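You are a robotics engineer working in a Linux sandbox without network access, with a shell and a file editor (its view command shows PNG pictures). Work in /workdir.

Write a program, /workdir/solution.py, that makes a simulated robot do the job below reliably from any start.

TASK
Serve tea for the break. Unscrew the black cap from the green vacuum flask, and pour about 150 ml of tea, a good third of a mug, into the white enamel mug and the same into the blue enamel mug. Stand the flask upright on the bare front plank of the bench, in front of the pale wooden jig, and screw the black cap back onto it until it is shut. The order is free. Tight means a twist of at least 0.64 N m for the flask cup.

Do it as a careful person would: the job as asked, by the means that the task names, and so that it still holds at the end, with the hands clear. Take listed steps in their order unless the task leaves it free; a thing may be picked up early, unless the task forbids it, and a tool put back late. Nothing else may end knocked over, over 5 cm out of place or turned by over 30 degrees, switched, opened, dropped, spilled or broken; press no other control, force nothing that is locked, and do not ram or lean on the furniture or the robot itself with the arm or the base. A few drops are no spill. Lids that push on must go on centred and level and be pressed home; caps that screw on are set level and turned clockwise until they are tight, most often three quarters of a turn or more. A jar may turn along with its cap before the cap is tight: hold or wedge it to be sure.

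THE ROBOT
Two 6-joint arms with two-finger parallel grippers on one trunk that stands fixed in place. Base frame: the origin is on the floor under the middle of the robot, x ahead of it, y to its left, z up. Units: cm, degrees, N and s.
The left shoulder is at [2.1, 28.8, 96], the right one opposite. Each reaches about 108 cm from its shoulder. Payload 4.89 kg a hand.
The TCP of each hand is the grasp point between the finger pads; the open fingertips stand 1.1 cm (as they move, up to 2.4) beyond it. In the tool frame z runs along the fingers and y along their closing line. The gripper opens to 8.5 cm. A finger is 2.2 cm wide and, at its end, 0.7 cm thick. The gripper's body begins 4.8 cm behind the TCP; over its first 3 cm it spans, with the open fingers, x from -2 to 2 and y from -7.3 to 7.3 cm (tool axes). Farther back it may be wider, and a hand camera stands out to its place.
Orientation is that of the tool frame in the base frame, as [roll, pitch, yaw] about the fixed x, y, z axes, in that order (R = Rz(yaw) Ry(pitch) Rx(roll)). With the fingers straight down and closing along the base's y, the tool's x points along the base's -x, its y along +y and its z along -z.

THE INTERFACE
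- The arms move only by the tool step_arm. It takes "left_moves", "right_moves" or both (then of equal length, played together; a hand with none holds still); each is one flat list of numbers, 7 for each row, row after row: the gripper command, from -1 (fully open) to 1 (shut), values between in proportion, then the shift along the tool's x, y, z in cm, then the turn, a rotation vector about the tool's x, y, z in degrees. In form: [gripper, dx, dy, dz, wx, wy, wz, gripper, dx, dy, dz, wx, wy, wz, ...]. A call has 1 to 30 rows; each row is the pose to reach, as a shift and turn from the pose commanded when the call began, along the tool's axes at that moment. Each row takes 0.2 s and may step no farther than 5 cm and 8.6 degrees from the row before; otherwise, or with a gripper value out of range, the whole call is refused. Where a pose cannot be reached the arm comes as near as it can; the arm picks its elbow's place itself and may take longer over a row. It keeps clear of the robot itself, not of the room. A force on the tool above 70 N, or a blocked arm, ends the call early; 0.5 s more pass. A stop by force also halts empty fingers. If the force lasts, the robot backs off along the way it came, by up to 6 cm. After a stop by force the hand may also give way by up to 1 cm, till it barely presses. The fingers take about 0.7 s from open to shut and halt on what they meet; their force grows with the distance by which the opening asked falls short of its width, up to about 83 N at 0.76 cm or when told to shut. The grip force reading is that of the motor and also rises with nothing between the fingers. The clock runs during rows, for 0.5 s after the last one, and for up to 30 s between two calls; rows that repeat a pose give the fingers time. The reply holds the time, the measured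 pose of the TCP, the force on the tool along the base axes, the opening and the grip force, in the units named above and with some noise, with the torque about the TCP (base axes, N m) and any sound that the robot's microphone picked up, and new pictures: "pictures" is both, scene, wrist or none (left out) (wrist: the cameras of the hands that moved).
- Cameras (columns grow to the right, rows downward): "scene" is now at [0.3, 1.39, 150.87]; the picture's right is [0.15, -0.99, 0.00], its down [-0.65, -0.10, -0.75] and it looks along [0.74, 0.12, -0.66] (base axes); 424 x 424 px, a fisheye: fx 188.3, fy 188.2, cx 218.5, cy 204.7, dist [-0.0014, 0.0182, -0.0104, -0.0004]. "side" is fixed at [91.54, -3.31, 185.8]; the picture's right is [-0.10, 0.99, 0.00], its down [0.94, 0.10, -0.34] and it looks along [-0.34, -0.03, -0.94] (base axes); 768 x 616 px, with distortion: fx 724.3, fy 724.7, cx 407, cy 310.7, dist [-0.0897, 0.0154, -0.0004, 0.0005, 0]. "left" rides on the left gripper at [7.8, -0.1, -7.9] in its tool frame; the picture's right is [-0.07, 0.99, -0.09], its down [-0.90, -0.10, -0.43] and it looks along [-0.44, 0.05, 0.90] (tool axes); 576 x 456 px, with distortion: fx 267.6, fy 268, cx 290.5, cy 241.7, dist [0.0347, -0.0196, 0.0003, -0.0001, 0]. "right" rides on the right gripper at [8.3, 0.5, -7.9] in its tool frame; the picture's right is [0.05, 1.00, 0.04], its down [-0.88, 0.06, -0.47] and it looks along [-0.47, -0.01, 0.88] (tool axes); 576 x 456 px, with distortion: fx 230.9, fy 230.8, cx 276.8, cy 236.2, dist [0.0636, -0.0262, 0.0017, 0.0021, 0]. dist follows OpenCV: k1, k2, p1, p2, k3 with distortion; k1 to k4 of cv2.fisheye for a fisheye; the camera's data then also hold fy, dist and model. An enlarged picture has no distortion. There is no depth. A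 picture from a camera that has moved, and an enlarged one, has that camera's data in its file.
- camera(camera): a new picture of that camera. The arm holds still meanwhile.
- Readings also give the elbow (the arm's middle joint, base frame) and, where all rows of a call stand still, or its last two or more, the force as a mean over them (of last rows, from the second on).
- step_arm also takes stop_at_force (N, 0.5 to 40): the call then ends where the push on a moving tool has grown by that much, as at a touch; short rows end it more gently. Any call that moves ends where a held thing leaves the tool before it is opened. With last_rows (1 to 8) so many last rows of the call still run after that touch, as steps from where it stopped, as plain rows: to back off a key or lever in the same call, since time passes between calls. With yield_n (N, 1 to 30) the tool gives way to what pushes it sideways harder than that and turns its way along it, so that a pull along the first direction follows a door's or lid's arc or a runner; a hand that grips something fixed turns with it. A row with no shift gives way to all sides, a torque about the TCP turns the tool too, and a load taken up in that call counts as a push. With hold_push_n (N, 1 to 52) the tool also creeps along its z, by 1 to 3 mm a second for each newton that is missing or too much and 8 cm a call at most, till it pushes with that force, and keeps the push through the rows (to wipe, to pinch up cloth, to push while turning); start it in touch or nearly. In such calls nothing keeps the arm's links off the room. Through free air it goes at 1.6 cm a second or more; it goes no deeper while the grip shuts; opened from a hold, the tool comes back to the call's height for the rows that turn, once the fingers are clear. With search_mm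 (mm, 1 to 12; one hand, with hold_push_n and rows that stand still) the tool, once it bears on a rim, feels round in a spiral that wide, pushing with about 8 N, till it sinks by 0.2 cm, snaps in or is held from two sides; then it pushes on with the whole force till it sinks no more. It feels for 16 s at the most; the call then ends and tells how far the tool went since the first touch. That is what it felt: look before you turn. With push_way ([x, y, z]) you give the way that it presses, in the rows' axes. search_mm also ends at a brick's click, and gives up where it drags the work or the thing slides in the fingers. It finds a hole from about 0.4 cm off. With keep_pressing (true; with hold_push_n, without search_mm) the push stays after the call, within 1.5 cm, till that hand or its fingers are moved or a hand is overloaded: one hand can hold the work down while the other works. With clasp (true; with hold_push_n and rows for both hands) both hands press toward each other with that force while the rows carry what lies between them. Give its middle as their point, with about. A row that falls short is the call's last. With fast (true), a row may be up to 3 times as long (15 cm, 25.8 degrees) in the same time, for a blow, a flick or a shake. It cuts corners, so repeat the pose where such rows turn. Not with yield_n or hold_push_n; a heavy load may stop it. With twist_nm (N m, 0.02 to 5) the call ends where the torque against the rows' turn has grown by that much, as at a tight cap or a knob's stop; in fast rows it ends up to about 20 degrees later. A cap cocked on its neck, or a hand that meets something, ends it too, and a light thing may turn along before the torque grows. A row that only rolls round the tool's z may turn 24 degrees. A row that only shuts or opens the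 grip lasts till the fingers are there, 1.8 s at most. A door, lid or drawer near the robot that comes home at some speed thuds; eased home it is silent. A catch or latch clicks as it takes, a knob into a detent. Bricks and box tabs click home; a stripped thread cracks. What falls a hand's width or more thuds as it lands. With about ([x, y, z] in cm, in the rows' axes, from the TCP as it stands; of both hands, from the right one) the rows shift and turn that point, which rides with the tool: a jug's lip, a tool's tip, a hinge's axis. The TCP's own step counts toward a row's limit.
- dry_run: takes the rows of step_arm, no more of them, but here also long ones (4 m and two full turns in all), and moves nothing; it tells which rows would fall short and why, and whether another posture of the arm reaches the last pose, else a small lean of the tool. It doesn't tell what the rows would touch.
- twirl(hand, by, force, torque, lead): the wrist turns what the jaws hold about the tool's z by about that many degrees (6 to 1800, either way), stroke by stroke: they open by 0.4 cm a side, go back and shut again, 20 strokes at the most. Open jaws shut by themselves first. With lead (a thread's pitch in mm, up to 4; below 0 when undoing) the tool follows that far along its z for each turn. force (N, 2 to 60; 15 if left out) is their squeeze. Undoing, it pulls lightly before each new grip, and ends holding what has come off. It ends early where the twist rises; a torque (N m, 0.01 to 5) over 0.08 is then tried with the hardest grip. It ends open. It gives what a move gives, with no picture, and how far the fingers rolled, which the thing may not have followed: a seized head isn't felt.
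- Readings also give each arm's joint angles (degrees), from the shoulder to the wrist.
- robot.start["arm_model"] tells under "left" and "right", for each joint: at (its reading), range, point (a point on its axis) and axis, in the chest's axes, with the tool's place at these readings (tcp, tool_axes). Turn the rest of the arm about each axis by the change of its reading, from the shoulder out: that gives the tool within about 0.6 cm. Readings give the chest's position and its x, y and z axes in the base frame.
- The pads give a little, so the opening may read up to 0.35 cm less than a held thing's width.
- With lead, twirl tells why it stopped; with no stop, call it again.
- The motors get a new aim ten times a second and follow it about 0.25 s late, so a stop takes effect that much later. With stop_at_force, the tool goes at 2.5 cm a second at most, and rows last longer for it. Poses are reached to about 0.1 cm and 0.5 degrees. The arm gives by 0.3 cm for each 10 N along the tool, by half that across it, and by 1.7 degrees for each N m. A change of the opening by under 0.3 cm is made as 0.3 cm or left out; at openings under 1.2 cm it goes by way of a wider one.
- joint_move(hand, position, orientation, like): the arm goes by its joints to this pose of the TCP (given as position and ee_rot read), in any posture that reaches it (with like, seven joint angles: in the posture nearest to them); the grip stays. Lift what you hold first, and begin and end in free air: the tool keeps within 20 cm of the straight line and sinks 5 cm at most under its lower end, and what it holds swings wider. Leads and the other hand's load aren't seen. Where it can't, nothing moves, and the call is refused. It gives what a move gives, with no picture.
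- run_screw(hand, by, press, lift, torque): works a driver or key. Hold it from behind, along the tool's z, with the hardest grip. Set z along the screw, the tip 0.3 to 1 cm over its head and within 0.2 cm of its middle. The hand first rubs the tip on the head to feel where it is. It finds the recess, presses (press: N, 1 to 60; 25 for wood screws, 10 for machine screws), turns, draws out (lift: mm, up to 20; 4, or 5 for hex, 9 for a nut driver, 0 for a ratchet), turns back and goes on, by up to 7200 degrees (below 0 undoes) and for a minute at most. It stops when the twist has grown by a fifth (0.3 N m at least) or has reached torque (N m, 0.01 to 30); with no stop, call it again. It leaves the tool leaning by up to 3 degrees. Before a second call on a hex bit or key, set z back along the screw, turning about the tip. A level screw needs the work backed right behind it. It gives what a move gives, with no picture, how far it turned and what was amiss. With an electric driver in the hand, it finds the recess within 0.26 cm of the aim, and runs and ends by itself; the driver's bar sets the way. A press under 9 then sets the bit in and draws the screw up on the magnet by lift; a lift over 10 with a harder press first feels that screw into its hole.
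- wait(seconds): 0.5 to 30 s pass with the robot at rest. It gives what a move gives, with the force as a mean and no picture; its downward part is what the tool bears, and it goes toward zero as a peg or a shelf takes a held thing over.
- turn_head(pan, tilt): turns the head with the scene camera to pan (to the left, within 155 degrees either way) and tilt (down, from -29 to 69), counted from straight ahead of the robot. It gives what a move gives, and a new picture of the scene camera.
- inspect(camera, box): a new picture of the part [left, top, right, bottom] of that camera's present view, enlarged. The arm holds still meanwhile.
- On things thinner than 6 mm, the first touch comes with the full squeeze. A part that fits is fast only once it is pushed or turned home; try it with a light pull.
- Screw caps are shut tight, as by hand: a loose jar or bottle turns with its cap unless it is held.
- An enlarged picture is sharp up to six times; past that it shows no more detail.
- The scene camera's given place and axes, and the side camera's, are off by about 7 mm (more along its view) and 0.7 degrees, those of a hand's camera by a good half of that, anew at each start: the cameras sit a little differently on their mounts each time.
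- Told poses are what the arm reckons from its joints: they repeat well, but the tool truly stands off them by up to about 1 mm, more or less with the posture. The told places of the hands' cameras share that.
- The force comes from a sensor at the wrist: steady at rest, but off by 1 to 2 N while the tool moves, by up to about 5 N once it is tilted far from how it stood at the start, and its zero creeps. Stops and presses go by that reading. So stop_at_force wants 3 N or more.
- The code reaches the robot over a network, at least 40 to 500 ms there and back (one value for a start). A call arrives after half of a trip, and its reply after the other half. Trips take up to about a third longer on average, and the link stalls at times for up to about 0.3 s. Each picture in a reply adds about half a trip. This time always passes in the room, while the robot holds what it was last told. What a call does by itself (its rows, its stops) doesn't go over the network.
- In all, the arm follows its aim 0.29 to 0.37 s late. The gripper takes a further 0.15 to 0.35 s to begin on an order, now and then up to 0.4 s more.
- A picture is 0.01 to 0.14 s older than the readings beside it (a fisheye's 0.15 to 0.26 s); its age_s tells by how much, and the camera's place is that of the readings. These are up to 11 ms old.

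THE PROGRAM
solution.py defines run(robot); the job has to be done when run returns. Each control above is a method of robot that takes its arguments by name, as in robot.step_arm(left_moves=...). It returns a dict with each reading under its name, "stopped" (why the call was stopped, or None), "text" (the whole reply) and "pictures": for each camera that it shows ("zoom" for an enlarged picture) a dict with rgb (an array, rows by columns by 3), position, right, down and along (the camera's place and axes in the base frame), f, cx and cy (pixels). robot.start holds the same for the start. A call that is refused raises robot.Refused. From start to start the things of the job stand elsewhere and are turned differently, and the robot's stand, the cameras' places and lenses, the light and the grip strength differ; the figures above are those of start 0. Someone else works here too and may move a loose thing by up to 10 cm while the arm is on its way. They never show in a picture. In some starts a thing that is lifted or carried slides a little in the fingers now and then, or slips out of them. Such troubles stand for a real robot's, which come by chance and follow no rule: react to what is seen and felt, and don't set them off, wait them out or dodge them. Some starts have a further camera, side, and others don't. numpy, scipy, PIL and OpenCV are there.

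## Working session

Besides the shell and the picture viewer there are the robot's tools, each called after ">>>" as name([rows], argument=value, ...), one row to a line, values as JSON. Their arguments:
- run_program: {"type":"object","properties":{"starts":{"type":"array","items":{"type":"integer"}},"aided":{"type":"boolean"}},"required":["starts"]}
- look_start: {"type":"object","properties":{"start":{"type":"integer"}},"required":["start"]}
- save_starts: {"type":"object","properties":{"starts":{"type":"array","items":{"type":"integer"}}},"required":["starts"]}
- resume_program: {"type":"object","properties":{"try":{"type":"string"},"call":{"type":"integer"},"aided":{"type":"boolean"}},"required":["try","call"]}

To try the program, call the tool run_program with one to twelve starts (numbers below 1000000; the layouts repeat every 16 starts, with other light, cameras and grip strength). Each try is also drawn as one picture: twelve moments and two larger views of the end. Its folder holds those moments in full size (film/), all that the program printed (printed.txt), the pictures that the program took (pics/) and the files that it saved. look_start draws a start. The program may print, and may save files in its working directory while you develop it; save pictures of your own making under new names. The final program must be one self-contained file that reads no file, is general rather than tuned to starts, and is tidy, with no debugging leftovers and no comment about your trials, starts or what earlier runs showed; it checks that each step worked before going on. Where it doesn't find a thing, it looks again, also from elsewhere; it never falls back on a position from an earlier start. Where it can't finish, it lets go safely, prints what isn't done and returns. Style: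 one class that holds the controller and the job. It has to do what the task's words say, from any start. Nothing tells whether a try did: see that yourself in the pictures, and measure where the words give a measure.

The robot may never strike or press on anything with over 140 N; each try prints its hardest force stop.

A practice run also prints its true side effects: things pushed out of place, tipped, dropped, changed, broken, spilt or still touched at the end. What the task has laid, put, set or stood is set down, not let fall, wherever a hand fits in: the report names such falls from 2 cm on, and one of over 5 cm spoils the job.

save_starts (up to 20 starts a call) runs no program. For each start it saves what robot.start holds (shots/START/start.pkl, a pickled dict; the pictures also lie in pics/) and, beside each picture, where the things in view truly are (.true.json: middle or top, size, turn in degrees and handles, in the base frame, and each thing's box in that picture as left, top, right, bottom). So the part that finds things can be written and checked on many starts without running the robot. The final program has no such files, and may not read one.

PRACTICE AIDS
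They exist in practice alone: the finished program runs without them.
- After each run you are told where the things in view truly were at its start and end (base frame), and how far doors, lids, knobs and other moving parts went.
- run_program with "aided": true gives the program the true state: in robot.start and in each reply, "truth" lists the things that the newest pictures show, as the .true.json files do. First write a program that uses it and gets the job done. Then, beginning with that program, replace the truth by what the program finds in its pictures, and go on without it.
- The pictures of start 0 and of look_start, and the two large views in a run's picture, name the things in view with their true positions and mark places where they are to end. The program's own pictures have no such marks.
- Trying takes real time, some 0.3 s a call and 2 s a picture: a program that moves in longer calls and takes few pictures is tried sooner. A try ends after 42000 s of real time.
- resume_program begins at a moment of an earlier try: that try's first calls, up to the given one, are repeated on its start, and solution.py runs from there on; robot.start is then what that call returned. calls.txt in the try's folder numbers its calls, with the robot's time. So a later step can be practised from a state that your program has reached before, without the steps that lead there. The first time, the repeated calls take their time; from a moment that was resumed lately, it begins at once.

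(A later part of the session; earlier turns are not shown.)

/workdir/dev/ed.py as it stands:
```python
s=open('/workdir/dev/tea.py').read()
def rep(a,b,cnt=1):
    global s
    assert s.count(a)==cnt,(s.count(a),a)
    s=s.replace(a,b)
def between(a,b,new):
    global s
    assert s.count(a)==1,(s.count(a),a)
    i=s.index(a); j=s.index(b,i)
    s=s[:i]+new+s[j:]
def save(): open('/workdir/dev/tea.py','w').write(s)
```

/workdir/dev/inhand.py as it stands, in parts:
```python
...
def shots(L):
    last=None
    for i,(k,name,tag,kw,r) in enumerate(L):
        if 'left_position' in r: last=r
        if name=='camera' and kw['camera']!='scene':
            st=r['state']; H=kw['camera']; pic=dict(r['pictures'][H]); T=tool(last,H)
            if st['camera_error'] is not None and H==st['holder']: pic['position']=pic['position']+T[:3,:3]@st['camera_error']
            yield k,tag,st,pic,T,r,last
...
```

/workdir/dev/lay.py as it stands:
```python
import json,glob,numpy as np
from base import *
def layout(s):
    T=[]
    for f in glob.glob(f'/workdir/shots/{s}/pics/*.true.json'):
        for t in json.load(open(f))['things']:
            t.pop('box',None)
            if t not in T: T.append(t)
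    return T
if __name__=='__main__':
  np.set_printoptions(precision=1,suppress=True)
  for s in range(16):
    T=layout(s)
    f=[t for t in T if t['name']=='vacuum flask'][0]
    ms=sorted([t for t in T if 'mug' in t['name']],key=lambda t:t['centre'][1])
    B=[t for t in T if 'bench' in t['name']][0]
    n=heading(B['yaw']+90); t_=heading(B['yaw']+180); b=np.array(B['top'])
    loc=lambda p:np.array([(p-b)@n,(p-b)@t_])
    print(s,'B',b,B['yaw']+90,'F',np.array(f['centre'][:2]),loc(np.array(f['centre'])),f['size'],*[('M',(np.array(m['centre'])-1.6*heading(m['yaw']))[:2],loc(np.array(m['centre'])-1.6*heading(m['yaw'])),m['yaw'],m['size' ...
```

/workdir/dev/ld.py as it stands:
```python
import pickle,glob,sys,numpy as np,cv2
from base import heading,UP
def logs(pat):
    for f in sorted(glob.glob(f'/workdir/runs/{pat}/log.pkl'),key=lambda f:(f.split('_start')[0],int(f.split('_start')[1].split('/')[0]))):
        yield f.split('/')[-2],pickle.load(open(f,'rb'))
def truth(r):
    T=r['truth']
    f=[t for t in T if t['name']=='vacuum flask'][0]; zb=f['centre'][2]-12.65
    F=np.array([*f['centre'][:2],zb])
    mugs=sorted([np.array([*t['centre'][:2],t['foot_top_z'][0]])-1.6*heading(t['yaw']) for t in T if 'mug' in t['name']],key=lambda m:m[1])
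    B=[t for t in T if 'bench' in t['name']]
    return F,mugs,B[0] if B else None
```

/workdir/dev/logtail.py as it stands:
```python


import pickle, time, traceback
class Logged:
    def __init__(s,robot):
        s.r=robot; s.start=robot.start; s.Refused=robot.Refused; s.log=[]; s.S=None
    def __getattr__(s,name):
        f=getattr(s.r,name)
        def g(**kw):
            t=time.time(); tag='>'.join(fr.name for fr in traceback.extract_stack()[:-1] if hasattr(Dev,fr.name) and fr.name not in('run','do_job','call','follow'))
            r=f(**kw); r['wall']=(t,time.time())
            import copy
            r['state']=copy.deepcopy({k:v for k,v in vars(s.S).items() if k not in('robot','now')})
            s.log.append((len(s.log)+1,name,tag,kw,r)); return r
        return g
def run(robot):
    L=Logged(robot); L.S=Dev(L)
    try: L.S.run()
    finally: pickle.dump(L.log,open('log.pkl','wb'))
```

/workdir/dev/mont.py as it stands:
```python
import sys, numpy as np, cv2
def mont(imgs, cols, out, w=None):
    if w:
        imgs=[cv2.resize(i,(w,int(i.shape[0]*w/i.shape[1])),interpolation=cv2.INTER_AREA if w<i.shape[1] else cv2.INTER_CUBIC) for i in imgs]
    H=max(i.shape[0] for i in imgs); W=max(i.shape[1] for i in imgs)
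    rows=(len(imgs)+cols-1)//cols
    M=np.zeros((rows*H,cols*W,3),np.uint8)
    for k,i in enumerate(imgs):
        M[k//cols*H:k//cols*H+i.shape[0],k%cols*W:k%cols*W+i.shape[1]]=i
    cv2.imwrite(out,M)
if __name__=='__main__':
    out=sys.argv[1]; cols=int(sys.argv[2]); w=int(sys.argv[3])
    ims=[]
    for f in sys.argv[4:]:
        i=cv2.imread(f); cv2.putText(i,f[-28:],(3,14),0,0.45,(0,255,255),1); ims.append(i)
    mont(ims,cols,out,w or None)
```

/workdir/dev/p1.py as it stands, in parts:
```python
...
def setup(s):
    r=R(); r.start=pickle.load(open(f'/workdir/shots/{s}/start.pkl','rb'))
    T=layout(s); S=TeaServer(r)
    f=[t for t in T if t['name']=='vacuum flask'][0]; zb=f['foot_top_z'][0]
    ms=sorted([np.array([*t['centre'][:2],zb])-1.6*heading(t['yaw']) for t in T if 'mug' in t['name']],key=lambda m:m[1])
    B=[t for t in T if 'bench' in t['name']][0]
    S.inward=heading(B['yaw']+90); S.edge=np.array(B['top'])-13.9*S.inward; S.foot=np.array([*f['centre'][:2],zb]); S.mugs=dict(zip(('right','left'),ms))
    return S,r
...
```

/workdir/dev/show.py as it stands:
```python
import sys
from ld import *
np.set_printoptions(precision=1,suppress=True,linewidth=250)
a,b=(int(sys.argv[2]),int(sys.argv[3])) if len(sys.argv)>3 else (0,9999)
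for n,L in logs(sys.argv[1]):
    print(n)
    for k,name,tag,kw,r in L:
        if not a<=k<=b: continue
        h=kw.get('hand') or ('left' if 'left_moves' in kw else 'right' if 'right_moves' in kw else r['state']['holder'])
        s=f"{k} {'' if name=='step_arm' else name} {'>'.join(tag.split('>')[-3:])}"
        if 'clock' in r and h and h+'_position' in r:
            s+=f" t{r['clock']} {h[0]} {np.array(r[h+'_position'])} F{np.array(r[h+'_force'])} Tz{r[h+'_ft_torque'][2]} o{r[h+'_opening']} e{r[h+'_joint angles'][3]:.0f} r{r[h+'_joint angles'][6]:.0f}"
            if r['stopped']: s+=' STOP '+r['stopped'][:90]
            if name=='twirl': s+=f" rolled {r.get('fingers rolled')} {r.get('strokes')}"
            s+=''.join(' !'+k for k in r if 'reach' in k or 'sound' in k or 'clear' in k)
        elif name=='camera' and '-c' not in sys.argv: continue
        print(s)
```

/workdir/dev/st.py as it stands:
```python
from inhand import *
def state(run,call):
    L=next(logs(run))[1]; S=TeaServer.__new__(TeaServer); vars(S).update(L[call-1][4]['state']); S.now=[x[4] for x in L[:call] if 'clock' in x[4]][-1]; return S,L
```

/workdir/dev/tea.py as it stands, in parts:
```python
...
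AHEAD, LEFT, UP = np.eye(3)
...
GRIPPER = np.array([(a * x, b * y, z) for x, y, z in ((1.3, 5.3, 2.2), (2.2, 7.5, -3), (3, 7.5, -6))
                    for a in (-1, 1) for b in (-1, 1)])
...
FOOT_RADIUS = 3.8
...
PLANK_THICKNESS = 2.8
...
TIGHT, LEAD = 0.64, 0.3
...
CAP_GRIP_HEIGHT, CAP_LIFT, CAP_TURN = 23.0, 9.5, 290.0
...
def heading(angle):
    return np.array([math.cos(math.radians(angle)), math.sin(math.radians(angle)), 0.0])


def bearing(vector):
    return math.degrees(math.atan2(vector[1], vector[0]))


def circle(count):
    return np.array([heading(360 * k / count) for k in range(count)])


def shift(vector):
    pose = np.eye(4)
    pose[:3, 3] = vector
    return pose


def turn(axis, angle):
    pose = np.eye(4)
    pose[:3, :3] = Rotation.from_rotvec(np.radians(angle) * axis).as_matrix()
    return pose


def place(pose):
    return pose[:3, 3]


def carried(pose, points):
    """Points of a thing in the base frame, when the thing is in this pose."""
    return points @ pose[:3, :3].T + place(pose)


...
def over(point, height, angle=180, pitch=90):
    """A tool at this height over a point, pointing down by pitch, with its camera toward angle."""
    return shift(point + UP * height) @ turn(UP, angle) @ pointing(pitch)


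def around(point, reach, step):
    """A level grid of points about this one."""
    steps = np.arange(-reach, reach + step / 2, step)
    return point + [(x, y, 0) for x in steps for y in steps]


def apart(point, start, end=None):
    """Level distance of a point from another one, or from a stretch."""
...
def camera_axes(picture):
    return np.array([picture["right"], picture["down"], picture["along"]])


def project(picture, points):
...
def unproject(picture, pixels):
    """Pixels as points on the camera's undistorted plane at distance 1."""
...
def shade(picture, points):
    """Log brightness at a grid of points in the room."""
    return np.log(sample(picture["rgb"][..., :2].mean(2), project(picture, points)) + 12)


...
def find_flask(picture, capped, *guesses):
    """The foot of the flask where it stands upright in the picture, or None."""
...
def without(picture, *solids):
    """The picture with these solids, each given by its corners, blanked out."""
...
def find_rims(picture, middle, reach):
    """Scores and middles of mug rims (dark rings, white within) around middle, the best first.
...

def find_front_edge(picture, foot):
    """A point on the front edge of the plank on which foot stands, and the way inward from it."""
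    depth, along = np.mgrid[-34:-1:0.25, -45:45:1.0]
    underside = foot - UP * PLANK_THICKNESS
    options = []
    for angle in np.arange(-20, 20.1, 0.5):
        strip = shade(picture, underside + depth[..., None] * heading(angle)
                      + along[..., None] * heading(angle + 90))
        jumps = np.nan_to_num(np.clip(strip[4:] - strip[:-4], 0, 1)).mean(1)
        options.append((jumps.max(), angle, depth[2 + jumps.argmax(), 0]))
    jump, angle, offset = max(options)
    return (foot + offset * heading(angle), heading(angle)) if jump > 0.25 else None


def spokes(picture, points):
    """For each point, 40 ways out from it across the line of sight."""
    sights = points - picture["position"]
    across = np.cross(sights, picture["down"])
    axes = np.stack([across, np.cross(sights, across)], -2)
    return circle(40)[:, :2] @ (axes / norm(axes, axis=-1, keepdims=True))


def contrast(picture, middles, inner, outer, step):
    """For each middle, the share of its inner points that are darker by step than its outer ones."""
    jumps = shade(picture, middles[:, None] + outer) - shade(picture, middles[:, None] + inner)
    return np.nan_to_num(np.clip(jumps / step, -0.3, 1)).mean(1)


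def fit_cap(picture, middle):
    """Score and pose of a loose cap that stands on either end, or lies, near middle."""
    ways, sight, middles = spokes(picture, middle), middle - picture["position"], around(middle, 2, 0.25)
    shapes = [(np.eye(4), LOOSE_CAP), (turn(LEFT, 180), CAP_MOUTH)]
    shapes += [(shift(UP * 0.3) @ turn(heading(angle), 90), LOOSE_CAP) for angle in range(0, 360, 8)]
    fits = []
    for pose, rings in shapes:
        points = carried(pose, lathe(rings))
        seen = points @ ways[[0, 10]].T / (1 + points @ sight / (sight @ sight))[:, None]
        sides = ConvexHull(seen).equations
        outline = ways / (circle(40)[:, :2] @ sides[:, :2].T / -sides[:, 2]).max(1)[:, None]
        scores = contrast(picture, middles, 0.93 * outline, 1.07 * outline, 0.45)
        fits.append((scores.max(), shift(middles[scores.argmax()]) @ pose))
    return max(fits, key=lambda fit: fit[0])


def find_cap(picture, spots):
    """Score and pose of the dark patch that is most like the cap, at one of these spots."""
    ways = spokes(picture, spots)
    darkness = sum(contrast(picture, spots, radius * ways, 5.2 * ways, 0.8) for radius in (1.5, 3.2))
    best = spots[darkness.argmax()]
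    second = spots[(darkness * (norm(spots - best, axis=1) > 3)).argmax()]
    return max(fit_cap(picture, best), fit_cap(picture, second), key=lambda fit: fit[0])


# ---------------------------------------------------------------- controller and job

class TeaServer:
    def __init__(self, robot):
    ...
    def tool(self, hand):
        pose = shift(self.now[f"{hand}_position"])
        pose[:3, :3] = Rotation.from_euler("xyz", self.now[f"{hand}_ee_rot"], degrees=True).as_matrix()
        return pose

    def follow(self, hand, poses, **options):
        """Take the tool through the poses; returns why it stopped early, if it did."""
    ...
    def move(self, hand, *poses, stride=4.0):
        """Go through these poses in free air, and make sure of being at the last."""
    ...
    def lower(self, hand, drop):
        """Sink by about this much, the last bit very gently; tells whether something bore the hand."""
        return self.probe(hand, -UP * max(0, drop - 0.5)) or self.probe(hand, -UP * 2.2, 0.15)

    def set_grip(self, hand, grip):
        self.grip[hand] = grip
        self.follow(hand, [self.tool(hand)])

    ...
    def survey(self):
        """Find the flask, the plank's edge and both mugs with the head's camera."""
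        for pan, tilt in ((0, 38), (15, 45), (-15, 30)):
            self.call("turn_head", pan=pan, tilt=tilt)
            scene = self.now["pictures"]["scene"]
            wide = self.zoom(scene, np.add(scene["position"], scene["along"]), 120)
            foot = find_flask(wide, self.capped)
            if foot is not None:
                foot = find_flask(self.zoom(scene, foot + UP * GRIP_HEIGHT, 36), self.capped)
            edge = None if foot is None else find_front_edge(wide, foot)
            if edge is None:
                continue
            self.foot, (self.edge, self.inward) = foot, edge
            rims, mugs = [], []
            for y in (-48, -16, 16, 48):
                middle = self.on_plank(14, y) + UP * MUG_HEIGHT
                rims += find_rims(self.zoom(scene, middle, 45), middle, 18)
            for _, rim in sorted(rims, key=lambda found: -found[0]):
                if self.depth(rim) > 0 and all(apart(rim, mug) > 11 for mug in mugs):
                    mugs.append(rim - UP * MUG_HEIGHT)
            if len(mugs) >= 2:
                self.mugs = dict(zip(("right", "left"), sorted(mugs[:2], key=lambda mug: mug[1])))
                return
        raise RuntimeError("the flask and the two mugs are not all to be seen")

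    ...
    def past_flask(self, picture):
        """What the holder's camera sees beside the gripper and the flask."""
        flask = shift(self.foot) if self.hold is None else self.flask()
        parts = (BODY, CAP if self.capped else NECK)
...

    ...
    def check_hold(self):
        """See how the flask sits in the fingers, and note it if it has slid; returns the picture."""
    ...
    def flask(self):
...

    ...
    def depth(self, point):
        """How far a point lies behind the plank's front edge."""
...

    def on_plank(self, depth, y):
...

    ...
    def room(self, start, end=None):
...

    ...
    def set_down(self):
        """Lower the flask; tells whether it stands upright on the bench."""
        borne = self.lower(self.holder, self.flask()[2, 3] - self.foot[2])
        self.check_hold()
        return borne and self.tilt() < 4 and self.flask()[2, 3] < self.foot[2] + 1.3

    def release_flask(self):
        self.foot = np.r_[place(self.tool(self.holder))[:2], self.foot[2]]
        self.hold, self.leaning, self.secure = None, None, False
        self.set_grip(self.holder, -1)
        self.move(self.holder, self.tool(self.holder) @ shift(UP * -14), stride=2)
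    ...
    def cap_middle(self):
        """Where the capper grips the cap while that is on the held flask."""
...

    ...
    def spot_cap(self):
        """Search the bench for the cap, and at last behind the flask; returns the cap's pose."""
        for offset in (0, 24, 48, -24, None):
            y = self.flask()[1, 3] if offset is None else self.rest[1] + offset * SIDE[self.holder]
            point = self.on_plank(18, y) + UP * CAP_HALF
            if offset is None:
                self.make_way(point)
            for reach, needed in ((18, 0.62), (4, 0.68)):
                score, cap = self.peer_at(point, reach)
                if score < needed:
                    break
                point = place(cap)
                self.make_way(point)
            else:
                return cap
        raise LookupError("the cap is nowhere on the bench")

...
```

```bash
cd /workdir/dev && for s in 95 99 104 107; do echo "== $s"; cat ../runs/024_start$s/printed.txt | cut -c1-300; ls -la --time-style=full-iso ../runs/024_start$s/pics | sort -k6,7 | tail -2| cut -c25-; done; python show.py 024_start105 68 135 | cut -c1-150
```

```text
== 95
The left mug holds about 139 ml.
The right mug holds about 170 ml.
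   4096 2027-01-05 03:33:25.169729264 +0000 ..
   4096 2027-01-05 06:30:49.776515163 +0000 .
== 99
The left mug holds about 139 ml.
The right mug holds about 157 ml.
   4096 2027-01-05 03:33:20.021729047 +0000 ..
   4096 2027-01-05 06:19:32.281291001 +0000 .
== 104
The right mug holds about 160 ml.
The left mug holds about 152 ml.
   4096 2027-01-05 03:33:21.193729097 +0000 ..
   4096 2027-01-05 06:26:26.958942001 +0000 .
== 107
The right mug holds about 155 ml.
The left mug holds about 157 ml.
   4096 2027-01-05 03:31:04.817723345 +0000 ..
   4096 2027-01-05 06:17:44.286754817 +0000 .
024_start105
68  face_mug>lean>guide t136.1 l [68.5  3.5 92.3] F[-1.7  2.  -6.9] Tz-0.21 o7.33 e96 r25
70  serve>lean>guide t140.0 l [70.   5.6 87.5] F[-0.6  1.7 -6.5] Tz-0.13 o7.33 e106 r73
72  attempt>serve>dose t146.7 l [70.   5.7 88.9] F[-0.5  1.4 -6.4] Tz-0.14 o7.33 e106 r84
73  dose>lean>guide t151.7 l [70.2  5.8 87.8] F[-0.9  1.4 -6.2] Tz-0.08 o7.33 e106 r65
75  face_mug>lean>guide t155.3 l [68.3  3.6 92.3] F[-1.7  1.9 -6.7] Tz-0.21 o7.33 e96 r26
77  serve>lean>guide t159.6 l [70.   5.6 88.5] F[-0.6  1.6 -6.2] Tz-0.13 o7.33 e106 r80
79  attempt>serve>dose t166.4 l [70.1  5.6 89.2] F[-0.8  1.4 -5.2] Tz-0.1 o7.33 e107 r87
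80  dose>lean>guide t171.6 l [70.1  5.7 87.8] F[-1.   1.6 -5.1] Tz-0.12 o7.33 e106 r64
82  face_mug>lean>guide t175.1 l [68.3  3.6 92.4] F[-1.3  1.9 -5.5] Tz-0.21 o7.33 e97 r26
84  face_mug>lean>guide t177.9 l [69.   4.4 92. ] F[-2.   2.2 -5.3] Tz-0.25 o7.33 e102 r2
86  near_mug>carry>guide t181.1 l [61.   7.6 92. ] F[-0.3  1.2 -4.8] Tz-0.1 o7.33 e116 r-7
88  near_mug>carry>guide t183.3 l [52.5 11.1 91.9] F[-0.4  0.7 -4.5] Tz-0.05 o7.33 e131 r-7
90  face_mug>lean>guide t186.0 l [53.1 12.  92.4] F[-0.7  1.  -5.1] Tz-0.05 o7.33 e124 r-43
92  stand_flask>lean>guide t188.8 l [52.6 11.2 91.9] F[-0.3  1.5 -4.3] Tz-0.11 o7.33 e131 r-8
94  set_down>lower>probe t190.5 l [52.6 11.1 90.9] F[-0.2  1.  -4.3] Tz-0.1 o7.33 e131 r-8
95  set_down>lower>probe t194.3 l [52.6 11.2 88.7] F[-0.2  1.5 -4.1] Tz-0.13 o7.33 e132 r-8
97  set_down>lower>probe t198.5 l [52.7 11.2 86.5] F[-0.4  1.2 -4.2] Tz-0.08 o7.33 e132 r-8
99  set_down>lower>probe t202.6 l [52.6 11.2 84.3] F[-0.1  1.2 -4.1] Tz-0.11 o7.33 e132 r-8
101  set_down>lower>probe t206.7 l [52.6 11.2 82.1] F[-0.5  1.2 -4.5] Tz-0.06 o7.33 e132 r-8
103  set_down>lower>probe t210.8 l [52.7 11.2 79.9] F[-0.2  1.4 -4.4] Tz-0.12 o7.33 e132 r-8
105  set_down>lower>probe t215.0 l [52.7 11.2 77.7] F[-0.3  1.1 -4.2] Tz-0.1 o7.33 e131 r-8
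107  set_down>lower>probe t219.1 l [52.7 11.2 75.5] F[-0.3  1.7 -4.3] Tz-0.14 o7.33 e130 r-8
109 wait attempt t220.6 l [52.7 11.2 75.5] F[-0.1  1.4 -4.7] Tz-0.13 o7.33 e130 r-8
110  near_mug>carry>guide t227.5 l [52.6 11.2 86.6] F[ 0.   1.8 -5.5] Tz-0.16 o7.33 e132 r-8
111  near_mug>carry>guide t232.1 l [52.6 11.2 91.9] F[-0.7  1.5 -5.6] Tz-0.09 o7.33 e131 r-8
113  near_mug>carry>guide t233.4 l [52.5 11.1 92. ] F[-0.2  1.9 -5. ] Tz-0.19 o7.33 e131 r-8
115  face_mug>lean>guide t236.2 l [53.1 12.  92.4] F[-0.6  1.4 -5.1] Tz-0.08 o7.33 e125 r-42
117  stand_flask>lean>guide t239.0 l [52.6 11.1 92. ] F[-0.4  1.3 -4.1] Tz-0.11 o7.33 e131 r-8
119  set_down>lower>probe t240.7 l [52.6 11.1 90.9] F[-0.1  1.5 -4.4] Tz-0.15 o7.33 e131 r-8
120  set_down>lower>probe t244.5 l [52.6 11.1 88.7] F[-0.3  1.5 -4.2] Tz-0.11 o7.33 e132 r-8
122  set_down>lower>probe t248.7 l [52.6 11.1 86.5] F[-0.2  1.7 -4.1] Tz-0.15 o7.33 e132 r-8
124  set_down>lower>probe t252.8 l [52.6 11.1 84.3] F[-0.2  1.6 -4.4] Tz-0.15 o7.33 e132 r-8
126  set_down>lower>probe t256.9 l [52.6 11.1 82. ] F[-0.3  1.7 -4.6] Tz-0.13 o7.33 e132 r-8
128  set_down>lower>probe t261.2 l [52.6 11.1 79.9] F[ 0.   1.8 -4.4] Tz-0.18 o7.33 e132 r-8
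130  set_down>lower>probe t265.3 l [52.7 11.1 77.7] F[-0.2  1.8 -4.3] Tz-0.15 o7.33 e131 r-8
132  set_down>lower>probe t269.5 l [52.7 11.1 75.5] F[-0.5  1.7 -4.6] Tz-0.12 o7.33 e130 r-8
134 wait attempt t271.0 l [52.7 11.1 75.5] F[ 0.   1.6 -4.3] Tz-0.16 o7.33 e130 r-8
135  near_mug>carry>guide t277.8 l [52.6 11.1 86.5] F[-0.4  1.5 -5. ] Tz-0.12 o7.33 e132 r-8
```

```bash
cd /workdir/dev && cat > q10.py <<'E'
from st import *
from mont import mont
np.set_printoptions(precision=1,suppress=True,linewidth=200)
n,L=next(logs('024_start105')); prev=None
for k,name,tag,kw,r in L[:90]:
    st=r['state']; s=str((st['mugs'].get('right'),st['edge'],st['inward']))
    if s!=prev and k<16: print(k,tag,s)
    prev=s
Z=[r['pictures']['zoom'] for k,name,tag,kw,r in L if name=='inspect']
S,_=state('024_start105',14); ims=[]
for i,z in enumerate(Z):
    im=z['rgb'][...,::-1].copy()
    for y in range(-50,50,4): cv2.circle(im,tuple(project(z,S.on_plank(0,y)-UP*2.8).astype(int).tolist()),3,(0,0,255),-1)
    for m in S.mugs.values():
        for p in project(z,m+UP*8+circle(20)*4.3): cv2.circle(im,(int(p[0]),int(p[1])),2,(0,255,255),-1)
    ims.append(im)
mont(ims,3,'m1.png',430)
E
python q10.py
```

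```text
1 attempt>prepare>park>move (None, None, None)
6 attempt>prepare>survey>zoom (None, array([45.7, -9.5, 77.4]), array([ 1. , -0.1,  0. ]))
13 attempt>prepare>survey>zoom (None, array([44.9, -9.5, 77.4]), array([ 1. , -0.1,  0. ]))
```

View /workdir/dev/m1.png

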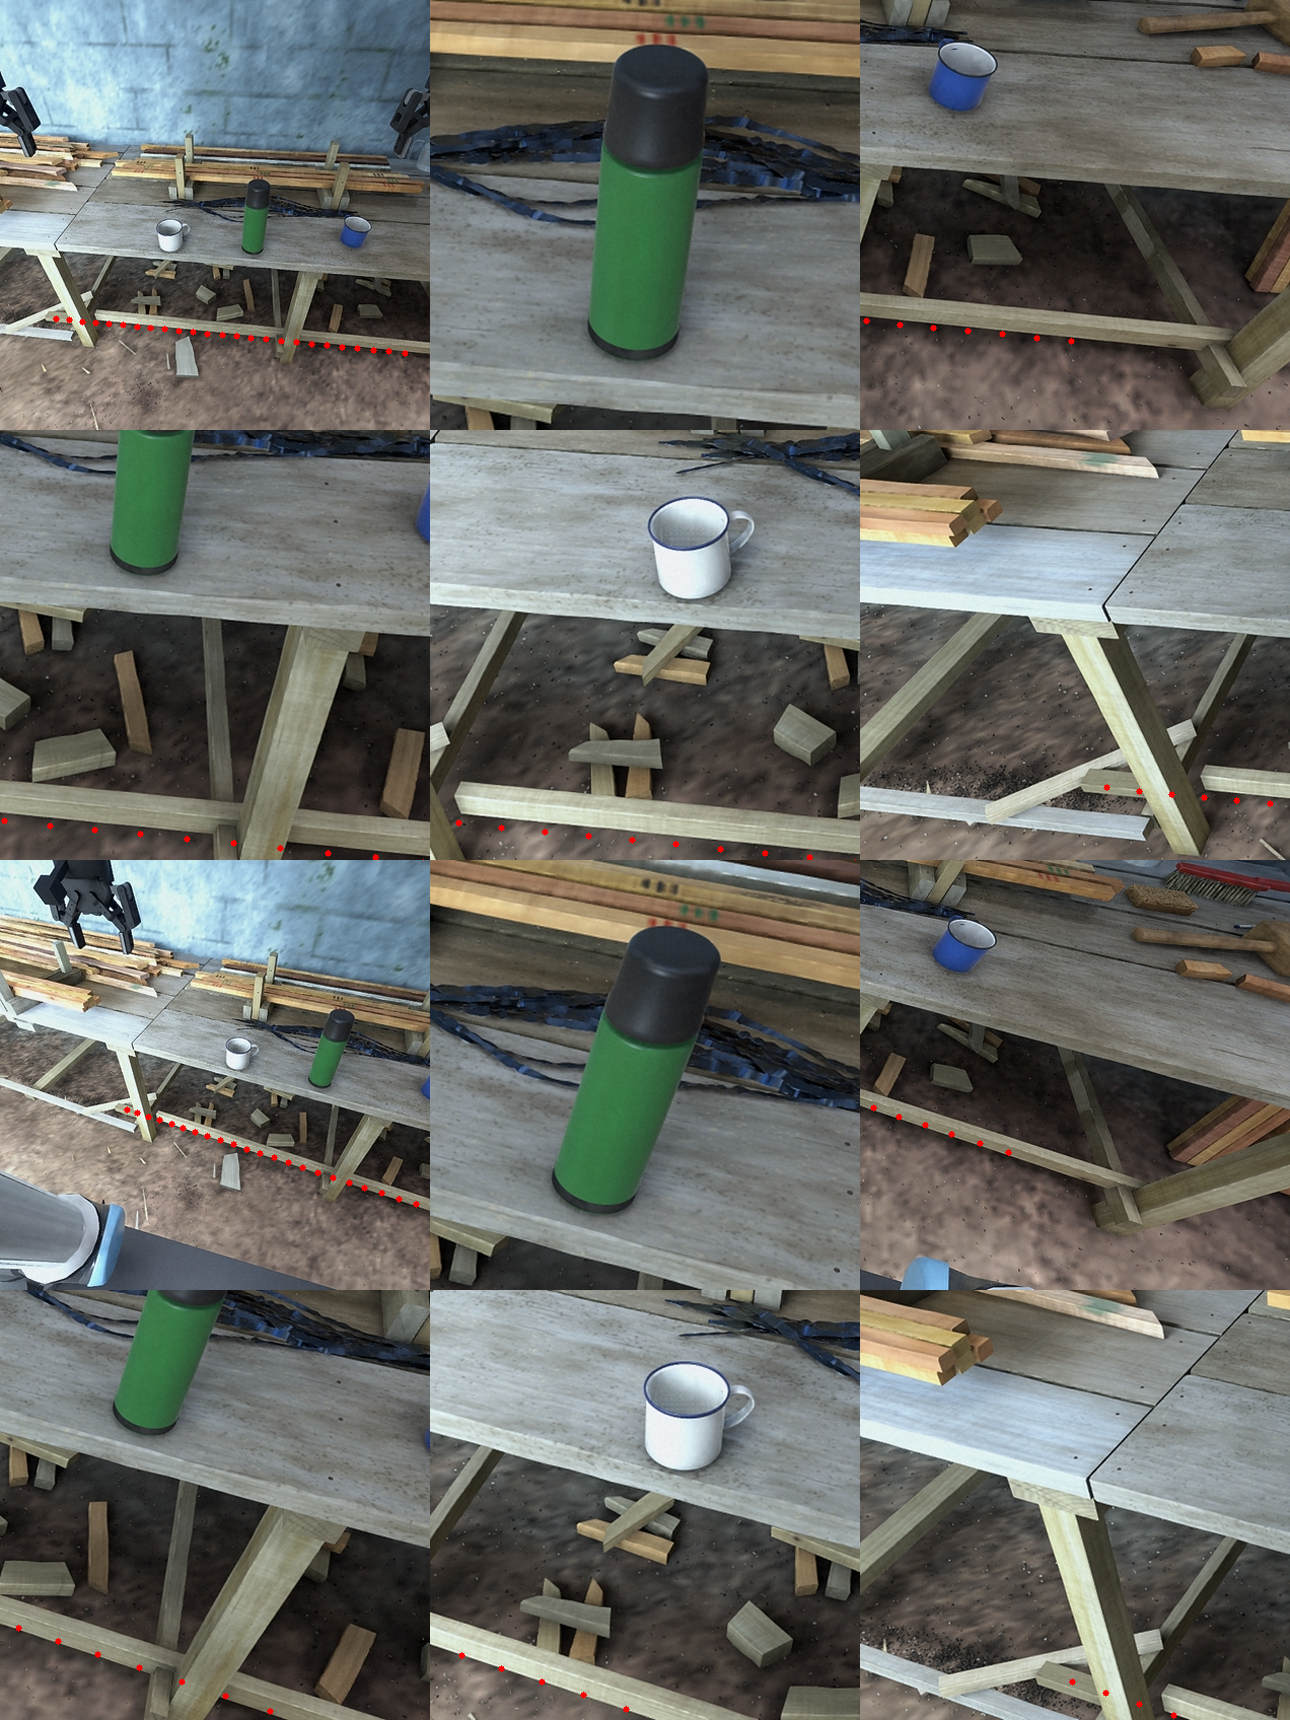

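```bash
cd /workdir/dev && cat > q11.py <<'E'
from inhand import *
import time
for n,L in logs(sys.argv[1]):
    t=0; out=[]
    for k,name,tag,kw,r in L:
        w=r['wall'][1]-r['wall'][0]; c=r.get('clock',t)
        if w>float(sys.argv[2]): out.append(f"{k} {name if name!='step_arm' else '>'.join(tag.split('>')[-2:])} {c-t:.0f}s/{w:.0f}"+(time.strftime('@%H:%M',time.gmtime(r['wall'][0])) if len(sys.argv)>3 else ''))
        t=c
    print(n,'; '.join(out))
E
python q11.py 024_start98 20; python q11.py '024*' 800 t; tail -32 ../runs/024_start93/calls.txt | cut -c1-130
```

```text
024_start98 60 serve>dose 6s/408; 61 lean>guide 5s/835; 62 camera 0s/22; 63 lean>guide 3s/443; 65 lean>guide 4s/324; 66 camera 0s/23; 67 serve>dose 7s/1042; 68 lean>guide 5s/977; 69 camera 0s/24; 70 lean>guide 3s/521; 71 camera 0s/24; 72 lean>guide 3s/212; 74 carry>guide 2s/128; 76 carry>guide 2s/141; 78 lean>guide 3s/176; 80 lean>guide 4s/389; 81 camera 0s/24; 82 serve>dose 7s/1250; 83 lean>guide 6s/1053; 84 camera 0s/23; 85 lean>guide 3s/447; 86 camera 0s/20; 87 lean>guide 2s/305; 89 lower>probe 2s/172; 90 lower>probe 2s/247; 92 release_flask>set_grip 2s/190; 93 release_flask>move 3s/384; 94 take_flask>move 1s/136; 96 take_flask>move 2s/246; 97 camera 0s/21; 98 take_flask>move 3s/298; 100 take_flask>set_grip 2s/286; 101 carry>guide 2s/207; 103 lower>probe 2s/243; 105 release_flask>set_grip 2s/172; 106 release_flask>move 3s/342; 107 take_flask>move 1s/135; 109 take_flask>move 2s/223; 111 take_flask>move 3s/319; 113 take_flask>set_grip 2s/260; 114 carry>guide 2s/205; 116 carry>guide 1s/122; 118 lean>guide 3s/282; 120 lean>guide 2s/293; 122 carry>guide 2s/264; 124 lower>probe 2s/175; 125 lower>probe 2s/222; 127 seat_cap>move 5s/570; 128 seat_cap>move 1s/95; 129 lower>probe 3s/261; 130 recap>seat_cap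 9s/872; 131 tighten>set_grip 1s/92; 132 tighten>move 1s/69; 133 tighten>set_grip 2s/150; 134 recap>tighten 6s/447; 135 twirl 34s/1511; 136 park>set_grip 1s/26; 137 park>move 5s/134; 138 carry>guide 2s/45; 140 carry>guide 2s/39; 142 lower>probe 2s/39; 143 lower>probe 2s/45; 145 release_flask>set_grip 2s/41; 146 release_flask>move 3s/73
024_start92 68 lean>guide 5s/848@03:47; 74 serve>dose 7s/1060@04:14; 75 lean>guide 5s/1021@04:31; 89 serve>dose 6s/1141@05:17; 90 lean>guide 6s/1080@05:36; 96 serve>dose 7s/1153@06:14; 97 lean>guide 6s/942@06:33; 116 twirl 34s/2294@07:57
024_start93 61 lean>guide 5s/885@03:44; 67 serve>dose 7s/1111@04:13; 68 lean>guide 5s/1064@04:31; 82 serve>dose 7s/1328@05:24; 83 lean>guide 6s/1103@05:46; 97 recap>seat_cap 11s/1321@06:54; 149 twirl 35s/880@09:31
024_start94 68 lean>guide 5s/856@03:47; 74 serve>dose 7s/1103@04:13; 75 lean>guide 5s/1034@04:32; 89 serve>dose 7s/1202@05:17; 90 lean>guide 6s/1061@05:37
024_start96 66 lean>guide 5s/856@03:45; 72 serve>dose 7s/1103@04:14; 73 lean>guide 5s/1034@04:33; 87 serve>dose 7s/1333@05:24; 88 lean>guide 6s/1127@05:46
024_start97 68 lean>guide 5s/843@03:45; 121 serve>dose 6s/1155@05:31; 122 lean>guide 5s/952@05:50; 134 serve>dose 6s/1109@06:29; 154 twirl 37s/1839@07:46
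024_start98 61 lean>guide 5s/835@03:40; 67 serve>dose 7s/1042@04:08; 68 lean>guide 5s/977@04:25; 82 serve>dose 7s/1250@05:10; 83 lean>guide 6s/1053@05:31; 130 recap>seat_cap 9s/872@07:52; 135 twirl 34s/1511@08:19
024_start105 73 lean>guide 5s/851@03:45; 79 serve>dose 7s/1065@04:12; 80 lean>guide 5s/1016@04:30
024_start106 92 lean>guide 5s/851@03:47; 122 serve>dose 7s/1236@04:41; 123 lean>guide 5s/935@05:02; 137 serve>dose 7s/1270@05:45; 138 lean>guide 6s/1035@06:06; 152 recap>seat_cap 8s/994@07:06; 157 twirl 28s/2302@07:44
130 360.7 s step_arm
131 366.6 s step_arm
132 369.6 s step_arm
133 371.4 s step_arm
134 373.0 s step_arm
135 373.4 s camera
136 374.8 s step_arm
137 375.1 s camera
138 377.0 s step_arm
139 379.1 s step_arm
140 379.4 s camera
141 386.1 s step_arm
142 387.3 s step_arm
143 390.2 s step_arm
144 401.5 s step_arm
145 403.0 s step_arm
146 404.2 s step_arm
147 406.7 s step_arm
148 413.5 s step_arm
149 448.6 s twirl
150 449.8 s step_arm
151 455.4 s step_arm
152 457.6 s step_arm
153 457.9 s camera
154 459.8 s step_arm
155 460.1 s camera
156 462.0 s step_arm
157 464.2 s step_arm
158 464.5 s camera
159 466.6 s step_arm
160 469.8 s step_arm
161 470.2 s camera
```

```bash
cd /workdir/dev && python show.py 024_start94 99 104 | cut -c1-170; python - <<'E'
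from inhand import *
from mont import mont
import glob
n,L=next(logs('024_start94'))
ims=[]
for k,name,tag,kw,r in L:
    if name=='camera' and 'peer' in tag: ims.append(r['pictures'][kw['camera']]['rgb'][...,::-1].copy())
    if 100<k<104: print([l for l in r['text'].split('\n') if 'sound' in l or 'thud' in l])
ims.append(cv2.imread(sorted(glob.glob('../runs/024_start94/film/*'))[-1]))
mont(ims,3,'m1.png',420)
E
cat > g0.py <<'E'
from inhand import *
import pickle
D=[]
for pat in ('010*','016*','020*','021*','022*','023*','024*'):
  for n,L in logs(pat):
    s=int(n.split('start')[1])
    Z=[r['pictures']['zoom'] for k,name,tag,kw,r in L if name=='inspect'][:6]
    if s not in [d[0] for d in D]: D.append((s,Z))
pickle.dump(D,open('survey.pkl','wb')); print(len(D))
E
python g0.py
```

```text
024_start94
99  set_down>lower>probe t199.9 r [75.4  0.1 89.3] F[ 0.  -1.3 -0.1] Tz0.34 o7.2 e92 r-0 STOP stopped in row 6 (right hand): the force on the tool changed by as much as w
101  recap>seat_cap>move t203.8 l [78.1 23.7 99.3] F[0.2 0.2 0.1] Tz0.0 o0.0 e65 r114 STOP stopped in row 11 (left hand): the held thing left the tool; the commanded pose
102 wait attempt t204.9 r [75.4  0.1 89.4] F[-0.5 -1.9 -0.6] Tz0.26 o7.2 e92 r0
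103  uncap>park>set_grip t206.9 l [78.1 23.7 99.3] F[0.4 0.4 0.2] Tz0.0 o8.52 e65 r114
104  uncap>park>move t213.1 l [ 45.   34.9 130. ] F[-0.3  0.1  0.7] Tz-0.02 o8.52 e76 r-9
['heard: thud']
[]
[]
66
```

View /workdir/dev/m1.png

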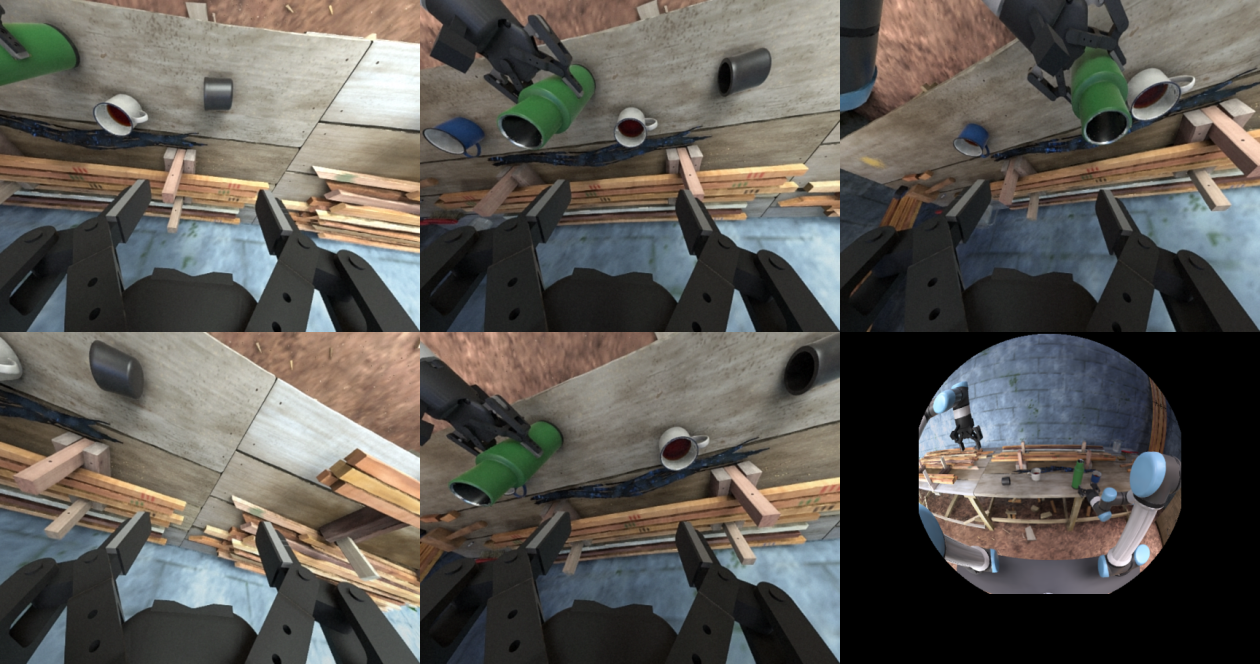

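```bash
cd /workdir/dev && cat > k5.py <<'E'
from st import *
import pickle
D=[]
for pat in ('022*','023_start88','024_start94'):
 for n,L in logs(pat):
  for k,tag,st,pic,T,r,last in shots(L):
    if 'peer_at' not in tag: continue
    S=TeaServer.__new__(TeaServer); vars(S).update(st); S.now=last
    aim=place(T)+T[:3,2]*32/-T[2,2]
    pic=without(S.past_flask(pic),carried(T,GRIPPER))
    spots=np.array([p for p in around(aim,18,1) if S.room(p)>6.5])
    c=[t for t in r.get('truth',[]) if t['name']=='flask cup']
    c=np.array(c[0]['centre']) if c else None
    if '94' in n:
        if 'c94' not in globals():
            ray=np.r_[unproject(pic,np.array([[218*576/420,94*576/420]]))[0],1]@camera_axes(pic); c94=pic['position']+ray*(aim[2]-pic['position'][2])/ray[2]
        c=c94
    if c is not None and (norm((spots-c)[:,:2],axis=1).min()>1 or np.isfinite(shade(pic,(c+circle(20)*4)[None])).mean()<0.9): continue
    pic['rgb']=pic['rgb'].astype(np.float16)
    D.append((n[-2:]+':%d'%k,pic,spots,c,abs(S.depth(aim)-18)<0.4))
pickle.dump(D,open('caps2.pkl','wb')); print(len(D),sum(d[3] is None for d in D))
E
python k5.py; cat > k6.py <<'E'
import pickle,time
from tea import *
D=pickle.load(open('caps2.pkl','rb'))
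def peaks(d,spots,n):
    out=[]
    for i in range(n):
        out.append(spots[d.argmax()]); d=d*(norm(spots-out[-1],axis=1)>3)
    return out
for step in (0.8,0.4,0.25,0.15):
    rk=[]
    for n,pic,spots,c,wide in D:
        if c is None: continue
        pic={**pic,'rgb':pic['rgb'].astype(np.float32)}
        ways=spokes(pic,spots); d=sum(contrast(pic,spots,r*ways,5.2*ways,step) for r in (1.5,3.2))
        P=peaks(d,spots,12); r=[i for i,p in enumerate(P) if apart(p,c)<2.3]; rk.append((r[0] if r else 99,n))
    print(step,sorted(rk)[-7:])
for n,pic,spots,c,wide in D:
    if n[:2]=='94': print(n,fit_cap({**pic,'rgb':pic['rgb'].astype(np.float32)},c)[0])
E
python k6.py
```

```text
159 40
0.8 [(1, '71:217'), (1, '74:86'), (1, '76:248'), (2, '71:163'), (2, '71:84'), (4, '94:114'), (5, '76:172')]
0.4 [(0, '79:212'), (0, '88:68'), (0, '88:70'), (0, '94:114'), (1, '68:71'), (1, '71:84'), (2, '76:172')]
0.25 [(0, '88:68'), (0, '88:70'), (1, '71:217'), (1, '71:84'), (1, '74:86'), (1, '94:114'), (3, '76:172')]
0.15 [(0, '88:68'), (0, '88:70'), (1, '71:217'), (1, '71:84'), (1, '94:114'), (3, '76:172'), (6, '74:86')]
94:114 0.8860656
```

```bash
cd /workdir/dev && cat > e5.py <<'E'
from ed import *
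between('''    darkness = sum(contrast(picture, spots''','''

# ---------------------------------------------------------------- controller''','''    darkness = sum(contrast(picture, spots, radius * ways, 5.2 * ways) for radius in (1.5, 3.2))
    fits = []
    for _ in range(4):
        darkest = spots[darkness.argmax()]
        darkness[norm(spots - darkest, axis=1) <= 3] = 0
        fits.append(fit_cap(picture, darkest))
    return max(fits, key=lambda fit: fit[0])
''')
rep('''def contrast(picture, middles, inner, outer, step):
    """For each middle, the share of its inner points that are darker by step than its outer ones."""''','''def contrast(picture, middles, inner, outer):
    """For each middle, the share of its inner points that are clearly darker than its outer ones."""''')
rep('''np.clip(jumps / step, -0.3, 1)''','''np.clip(jumps / 0.4, -0.3, 1)''')
rep('''1.07 * outline, 0.45)''','''1.07 * outline)''')
save()
E
python e5.py; cat > k7.py <<'E'
import pickle,time
from tea import *
D=pickle.load(open('caps2.pkl','rb')); T=[];F=[]; t=time.time()
for n,pic,spots,c,wide in D:
    s,cap=find_cap({**pic,'rgb':pic['rgb'].astype(np.float32)},spots)
    if c is None: F.append((round(float(s),2),n,bool(wide)))
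    else: T.append((round(float(s),2),n,round(apart(place(cap),c),1)))
print(sorted(T)[:6],sorted(T,key=lambda x:x[2])[-3:],sorted(F)[-7:],(time.time()-t)/len(D))
E
python k7.py
cat > g1.py <<'E'
import pickle
from tea import *
from p1 import setup
D=pickle.load(open('survey.pkl','rb')); LAY={s:setup(s)[0] for s in range(16)}
out=[];TR=[];FR=[]
for s,Z in D:
    S=LAY[s%16]; foot=find_flask(Z[1],True)
    depth,along=np.mgrid[-40:-1:0.25,-45:45:1.0]; a=bearing(S.inward)
    e=find_front_edge(Z[0],foot)
    out.append((round(float((foot-e[0])@e[1]-S.depth(S.foot)),1),round(bearing(e[1])-a,1),s))
    if s==105: continue
    T=TeaServer.__new__(TeaServer); T.edge,T.inward=e; rims=[]
    for y,z in zip((-48,-16,16,48),Z[2:]): rims+=find_rims(z,T.on_plank(14,y)+UP*8,18)
    for m in S.mugs.values(): TR.append((round(float(max([sc for sc,r in rims if apart(r,m)<6]+[0])),2),s))
    FR+=[(round(float(sc),2),s) for sc,r in rims if S.room(r)>6]
print(sorted(out)[:3],sorted(out)[-3:],max(abs(o[1]) for o in out)); print(sorted(TR)[:6],sorted(FR)[-6:])
print([round(float(S.depth(S.foot))) for S in LAY.values()])
E
python g1.py | tail -3
```

```text
[(0.71, '76:172', 0.3), (0.72, '65:97', 1.6), (0.73, '65:99', 0.5), (0.75, '65:186', 1.1), (0.75, '71:217', 0.8), (0.75, '71:219', 0.8)] [(0.79, '65:184', 1.1), (0.75, '65:186', 1.1), (0.72, '65:97', 1.6)] [(0.65, '66:70', True), (0.65, '70:77', False), (0.65, '75:86', True), (0.66, '72:178', False), (0.67, '66:90', False), (0.75, '70:88', True), (0.96, '71:165', False)] 1.6646549131885264
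[(-0.5, 0.0, 55), (-0.3, -0.5, 87), (-0.3, -0.5, 93)] [(24.8, -0.5, 57), (24.8, 0.0, 73), (25.6, -0.5, 105)] 1.5
[(0.0, 57), (0.0, 73), (0.67, 40), (0.77, 39), (0.77, 56), (0.77, 71)] [(0.47, 37), (0.47, 53), (0.47, 79), (0.48, 37), (0.51, 85), (0.51, 85)]
[16, 9, 9, 5, 7, 14, 14, 21, 16, 6, 8, 17, 4, 14, 18, 17]
```

```bash
cd /workdir/dev && cat > e6.py <<'E'
from ed import *
between('''def find_front_edge(''','''def spokes(''','''def find_front_edge(picture, foot):
    """A point on the front edge of the plank on which foot stands, and the way inward from it.

    It is the line where dark turns to light, with no turn back to dark between it and the foot.
    """
    depth, along = np.mgrid[-28:-1:0.25, -45:45:1.0]
    underside = foot - UP * PLANK_THICKNESS
    options = []
    for angle in np.arange(-20, 20.1, 0.5):
        strip = shade(picture, underside + depth[..., None] * heading(angle)
                      + along[..., None] * heading(angle + 90))
        jumps = np.nan_to_num(np.clip(strip[4:] - strip[:-4], -1, 1)).mean(1)
        scores = jumps + np.minimum.accumulate(np.minimum(jumps, 0)[::-1])[::-1]
        options.append((scores.max(), angle, depth[2 + scores.argmax(), 0]))
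    score, angle, offset = max(options)
    return (foot + offset * heading(angle), heading(angle)) if score > 0.2 else None


''')
rep('''            for _, rim in sorted(rims, key=lambda found: -found[0]):
                if self.depth(rim) > 0 and all(''','''            for score, rim in sorted(rims, key=lambda found: -found[0]):
                if score > 0.58 and self.depth(rim) > 0 and all(''')
rep('''((18, 0.62), (4, 0.68))''','''((18, 0.64), (4, 0.7))''')
save()
E
python e6.py; cat > g2.py <<'E'
import pickle
from tea import *
from p1 import setup
D=pickle.load(open('survey.pkl','rb')); LAY={s:setup(s)[0] for s in range(16)}
out=[];A=[];B=[]
for s,Z in D:
    S=LAY[s%16]; foot=find_flask(Z[1],True); e=find_front_edge(Z[0],foot)
    out.append((round(float((foot-e[0])@e[1]-S.depth(S.foot)),1),round(bearing(e[1])-bearing(S.inward),1),s))
    depth,along=np.mgrid[-34:-1:0.25,-45:45:1.0]; a=b=0
    for angle in np.arange(-20,20.1,0.5):
        strip=shade(Z[0],foot-UP*2.8+depth[...,None]*heading(angle)+along[...,None]*heading(angle+90))
        j=np.nan_to_num(np.clip(strip[4:]-strip[:-4],-1,1)).mean(1); sc=j+np.minimum.accumulate(np.minimum(j,0)[::-1])[::-1]
        near=abs(depth[2:-2,0]+S.depth(S.foot))<4
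        a=max(a,sc[near].max()); b=max(b,sc[~near].max())
    A.append((round(float(a),2),s)); B.append((round(float(b),2),round(float(a),2),s))
print(sorted(out)[:3],sorted(out)[-3:],max(abs(o[1]) for o in out)); print(sorted(A)[:5],sorted(B)[-5:])
E
python g2.py | tail -2
```

```text
[(-0.5, 0.0, 55), (-0.3, -0.5, 87), (-0.3, -0.5, 93)] [(0.3, -1.0, 85), (0.3, -0.5, 69), (0.4, -1.0, 43)] 1.5
[(0.53, 106), (0.54, 45), (0.56, 74), (0.57, 40), (0.58, 42)] [(0.16, 0.71, 57), (0.16, 0.76, 83), (0.17, 0.7, 67), (0.18, 0.54, 45), (0.18, 0.71, 51)]
```

```bash
cd /workdir/dev && cat > e7.py <<'E'
from ed import *
rep('''if score > 0.2 else None''','''if score > 0.3 else None''')
rep('''        """Lower the flask; tells whether it stands upright on the bench."""
        borne = self.lower(self.holder, self.flask()[2, 3] - self.foot[2])
        self.check_hold()
''','''        """Lower the flask; tells whether it stands upright on the bench.

        Where nothing bears it, the plank is taken to begin farther in.
        """
        borne = self.lower(self.holder, self.flask()[2, 3] - self.foot[2])
        self.check_hold()
        if not borne and self.flask()[2, 3] < self.foot[2] - 1:
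            self.edge += self.inward * max(0, self.depth(place(self.flask())) + FOOT_RADIUS)
''')
save()
E
python e7.py; cat > d5.py <<'E'


class Dev(TeaServer):
    def serve(self,name,reserve): pass
    def screw(self, angle, step, torque):
        start = self.tool(self.capper)
        stroke = [start @ shift(UP * LEAD * a / 360) @ turn(UP, a) for a in np.arange(step, angle + step/2, step)]
        return bool(self.follow(self.capper, stroke, twist_nm=torque))
    def tighten(self):
        C=self.capper
        self.set_grip(C, -1)
        self.capped = True
        self.move(C, over(self.cap_middle(), 0.3, CAP_TURN), stride=1)
        self.set_grip(C, 1)
        self.screw(232,8,0.32)
        self.set_grip(C,-1)
        self.follow(C,[self.tool(C)@turn(UP,-a) for a in np.linspace(0,232,12)[1:]])
        self.set_grip(C,1)
        r0=self.now[C+'_joint angles'][6]; out=[]
        note=lambda: out.append('%.1f:%.2f'%(self.now[C+'_joint angles'][6]-r0,self.now[C+'_ft_torque'][2]))
        note(); step=2+2*(int(self.robot.start['left_position'][0]*100)%2)
        self.screw(200,step,0.25); note()
        for i in range(16):
            if abs(self.now[C+'_ft_torque'][2])>1.3: break
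            self.screw(2,1,2); note()
        print(step,*out)
E
cat tea.py d5.py logtail.py > ../solution.py
```

```text
(no output)
```

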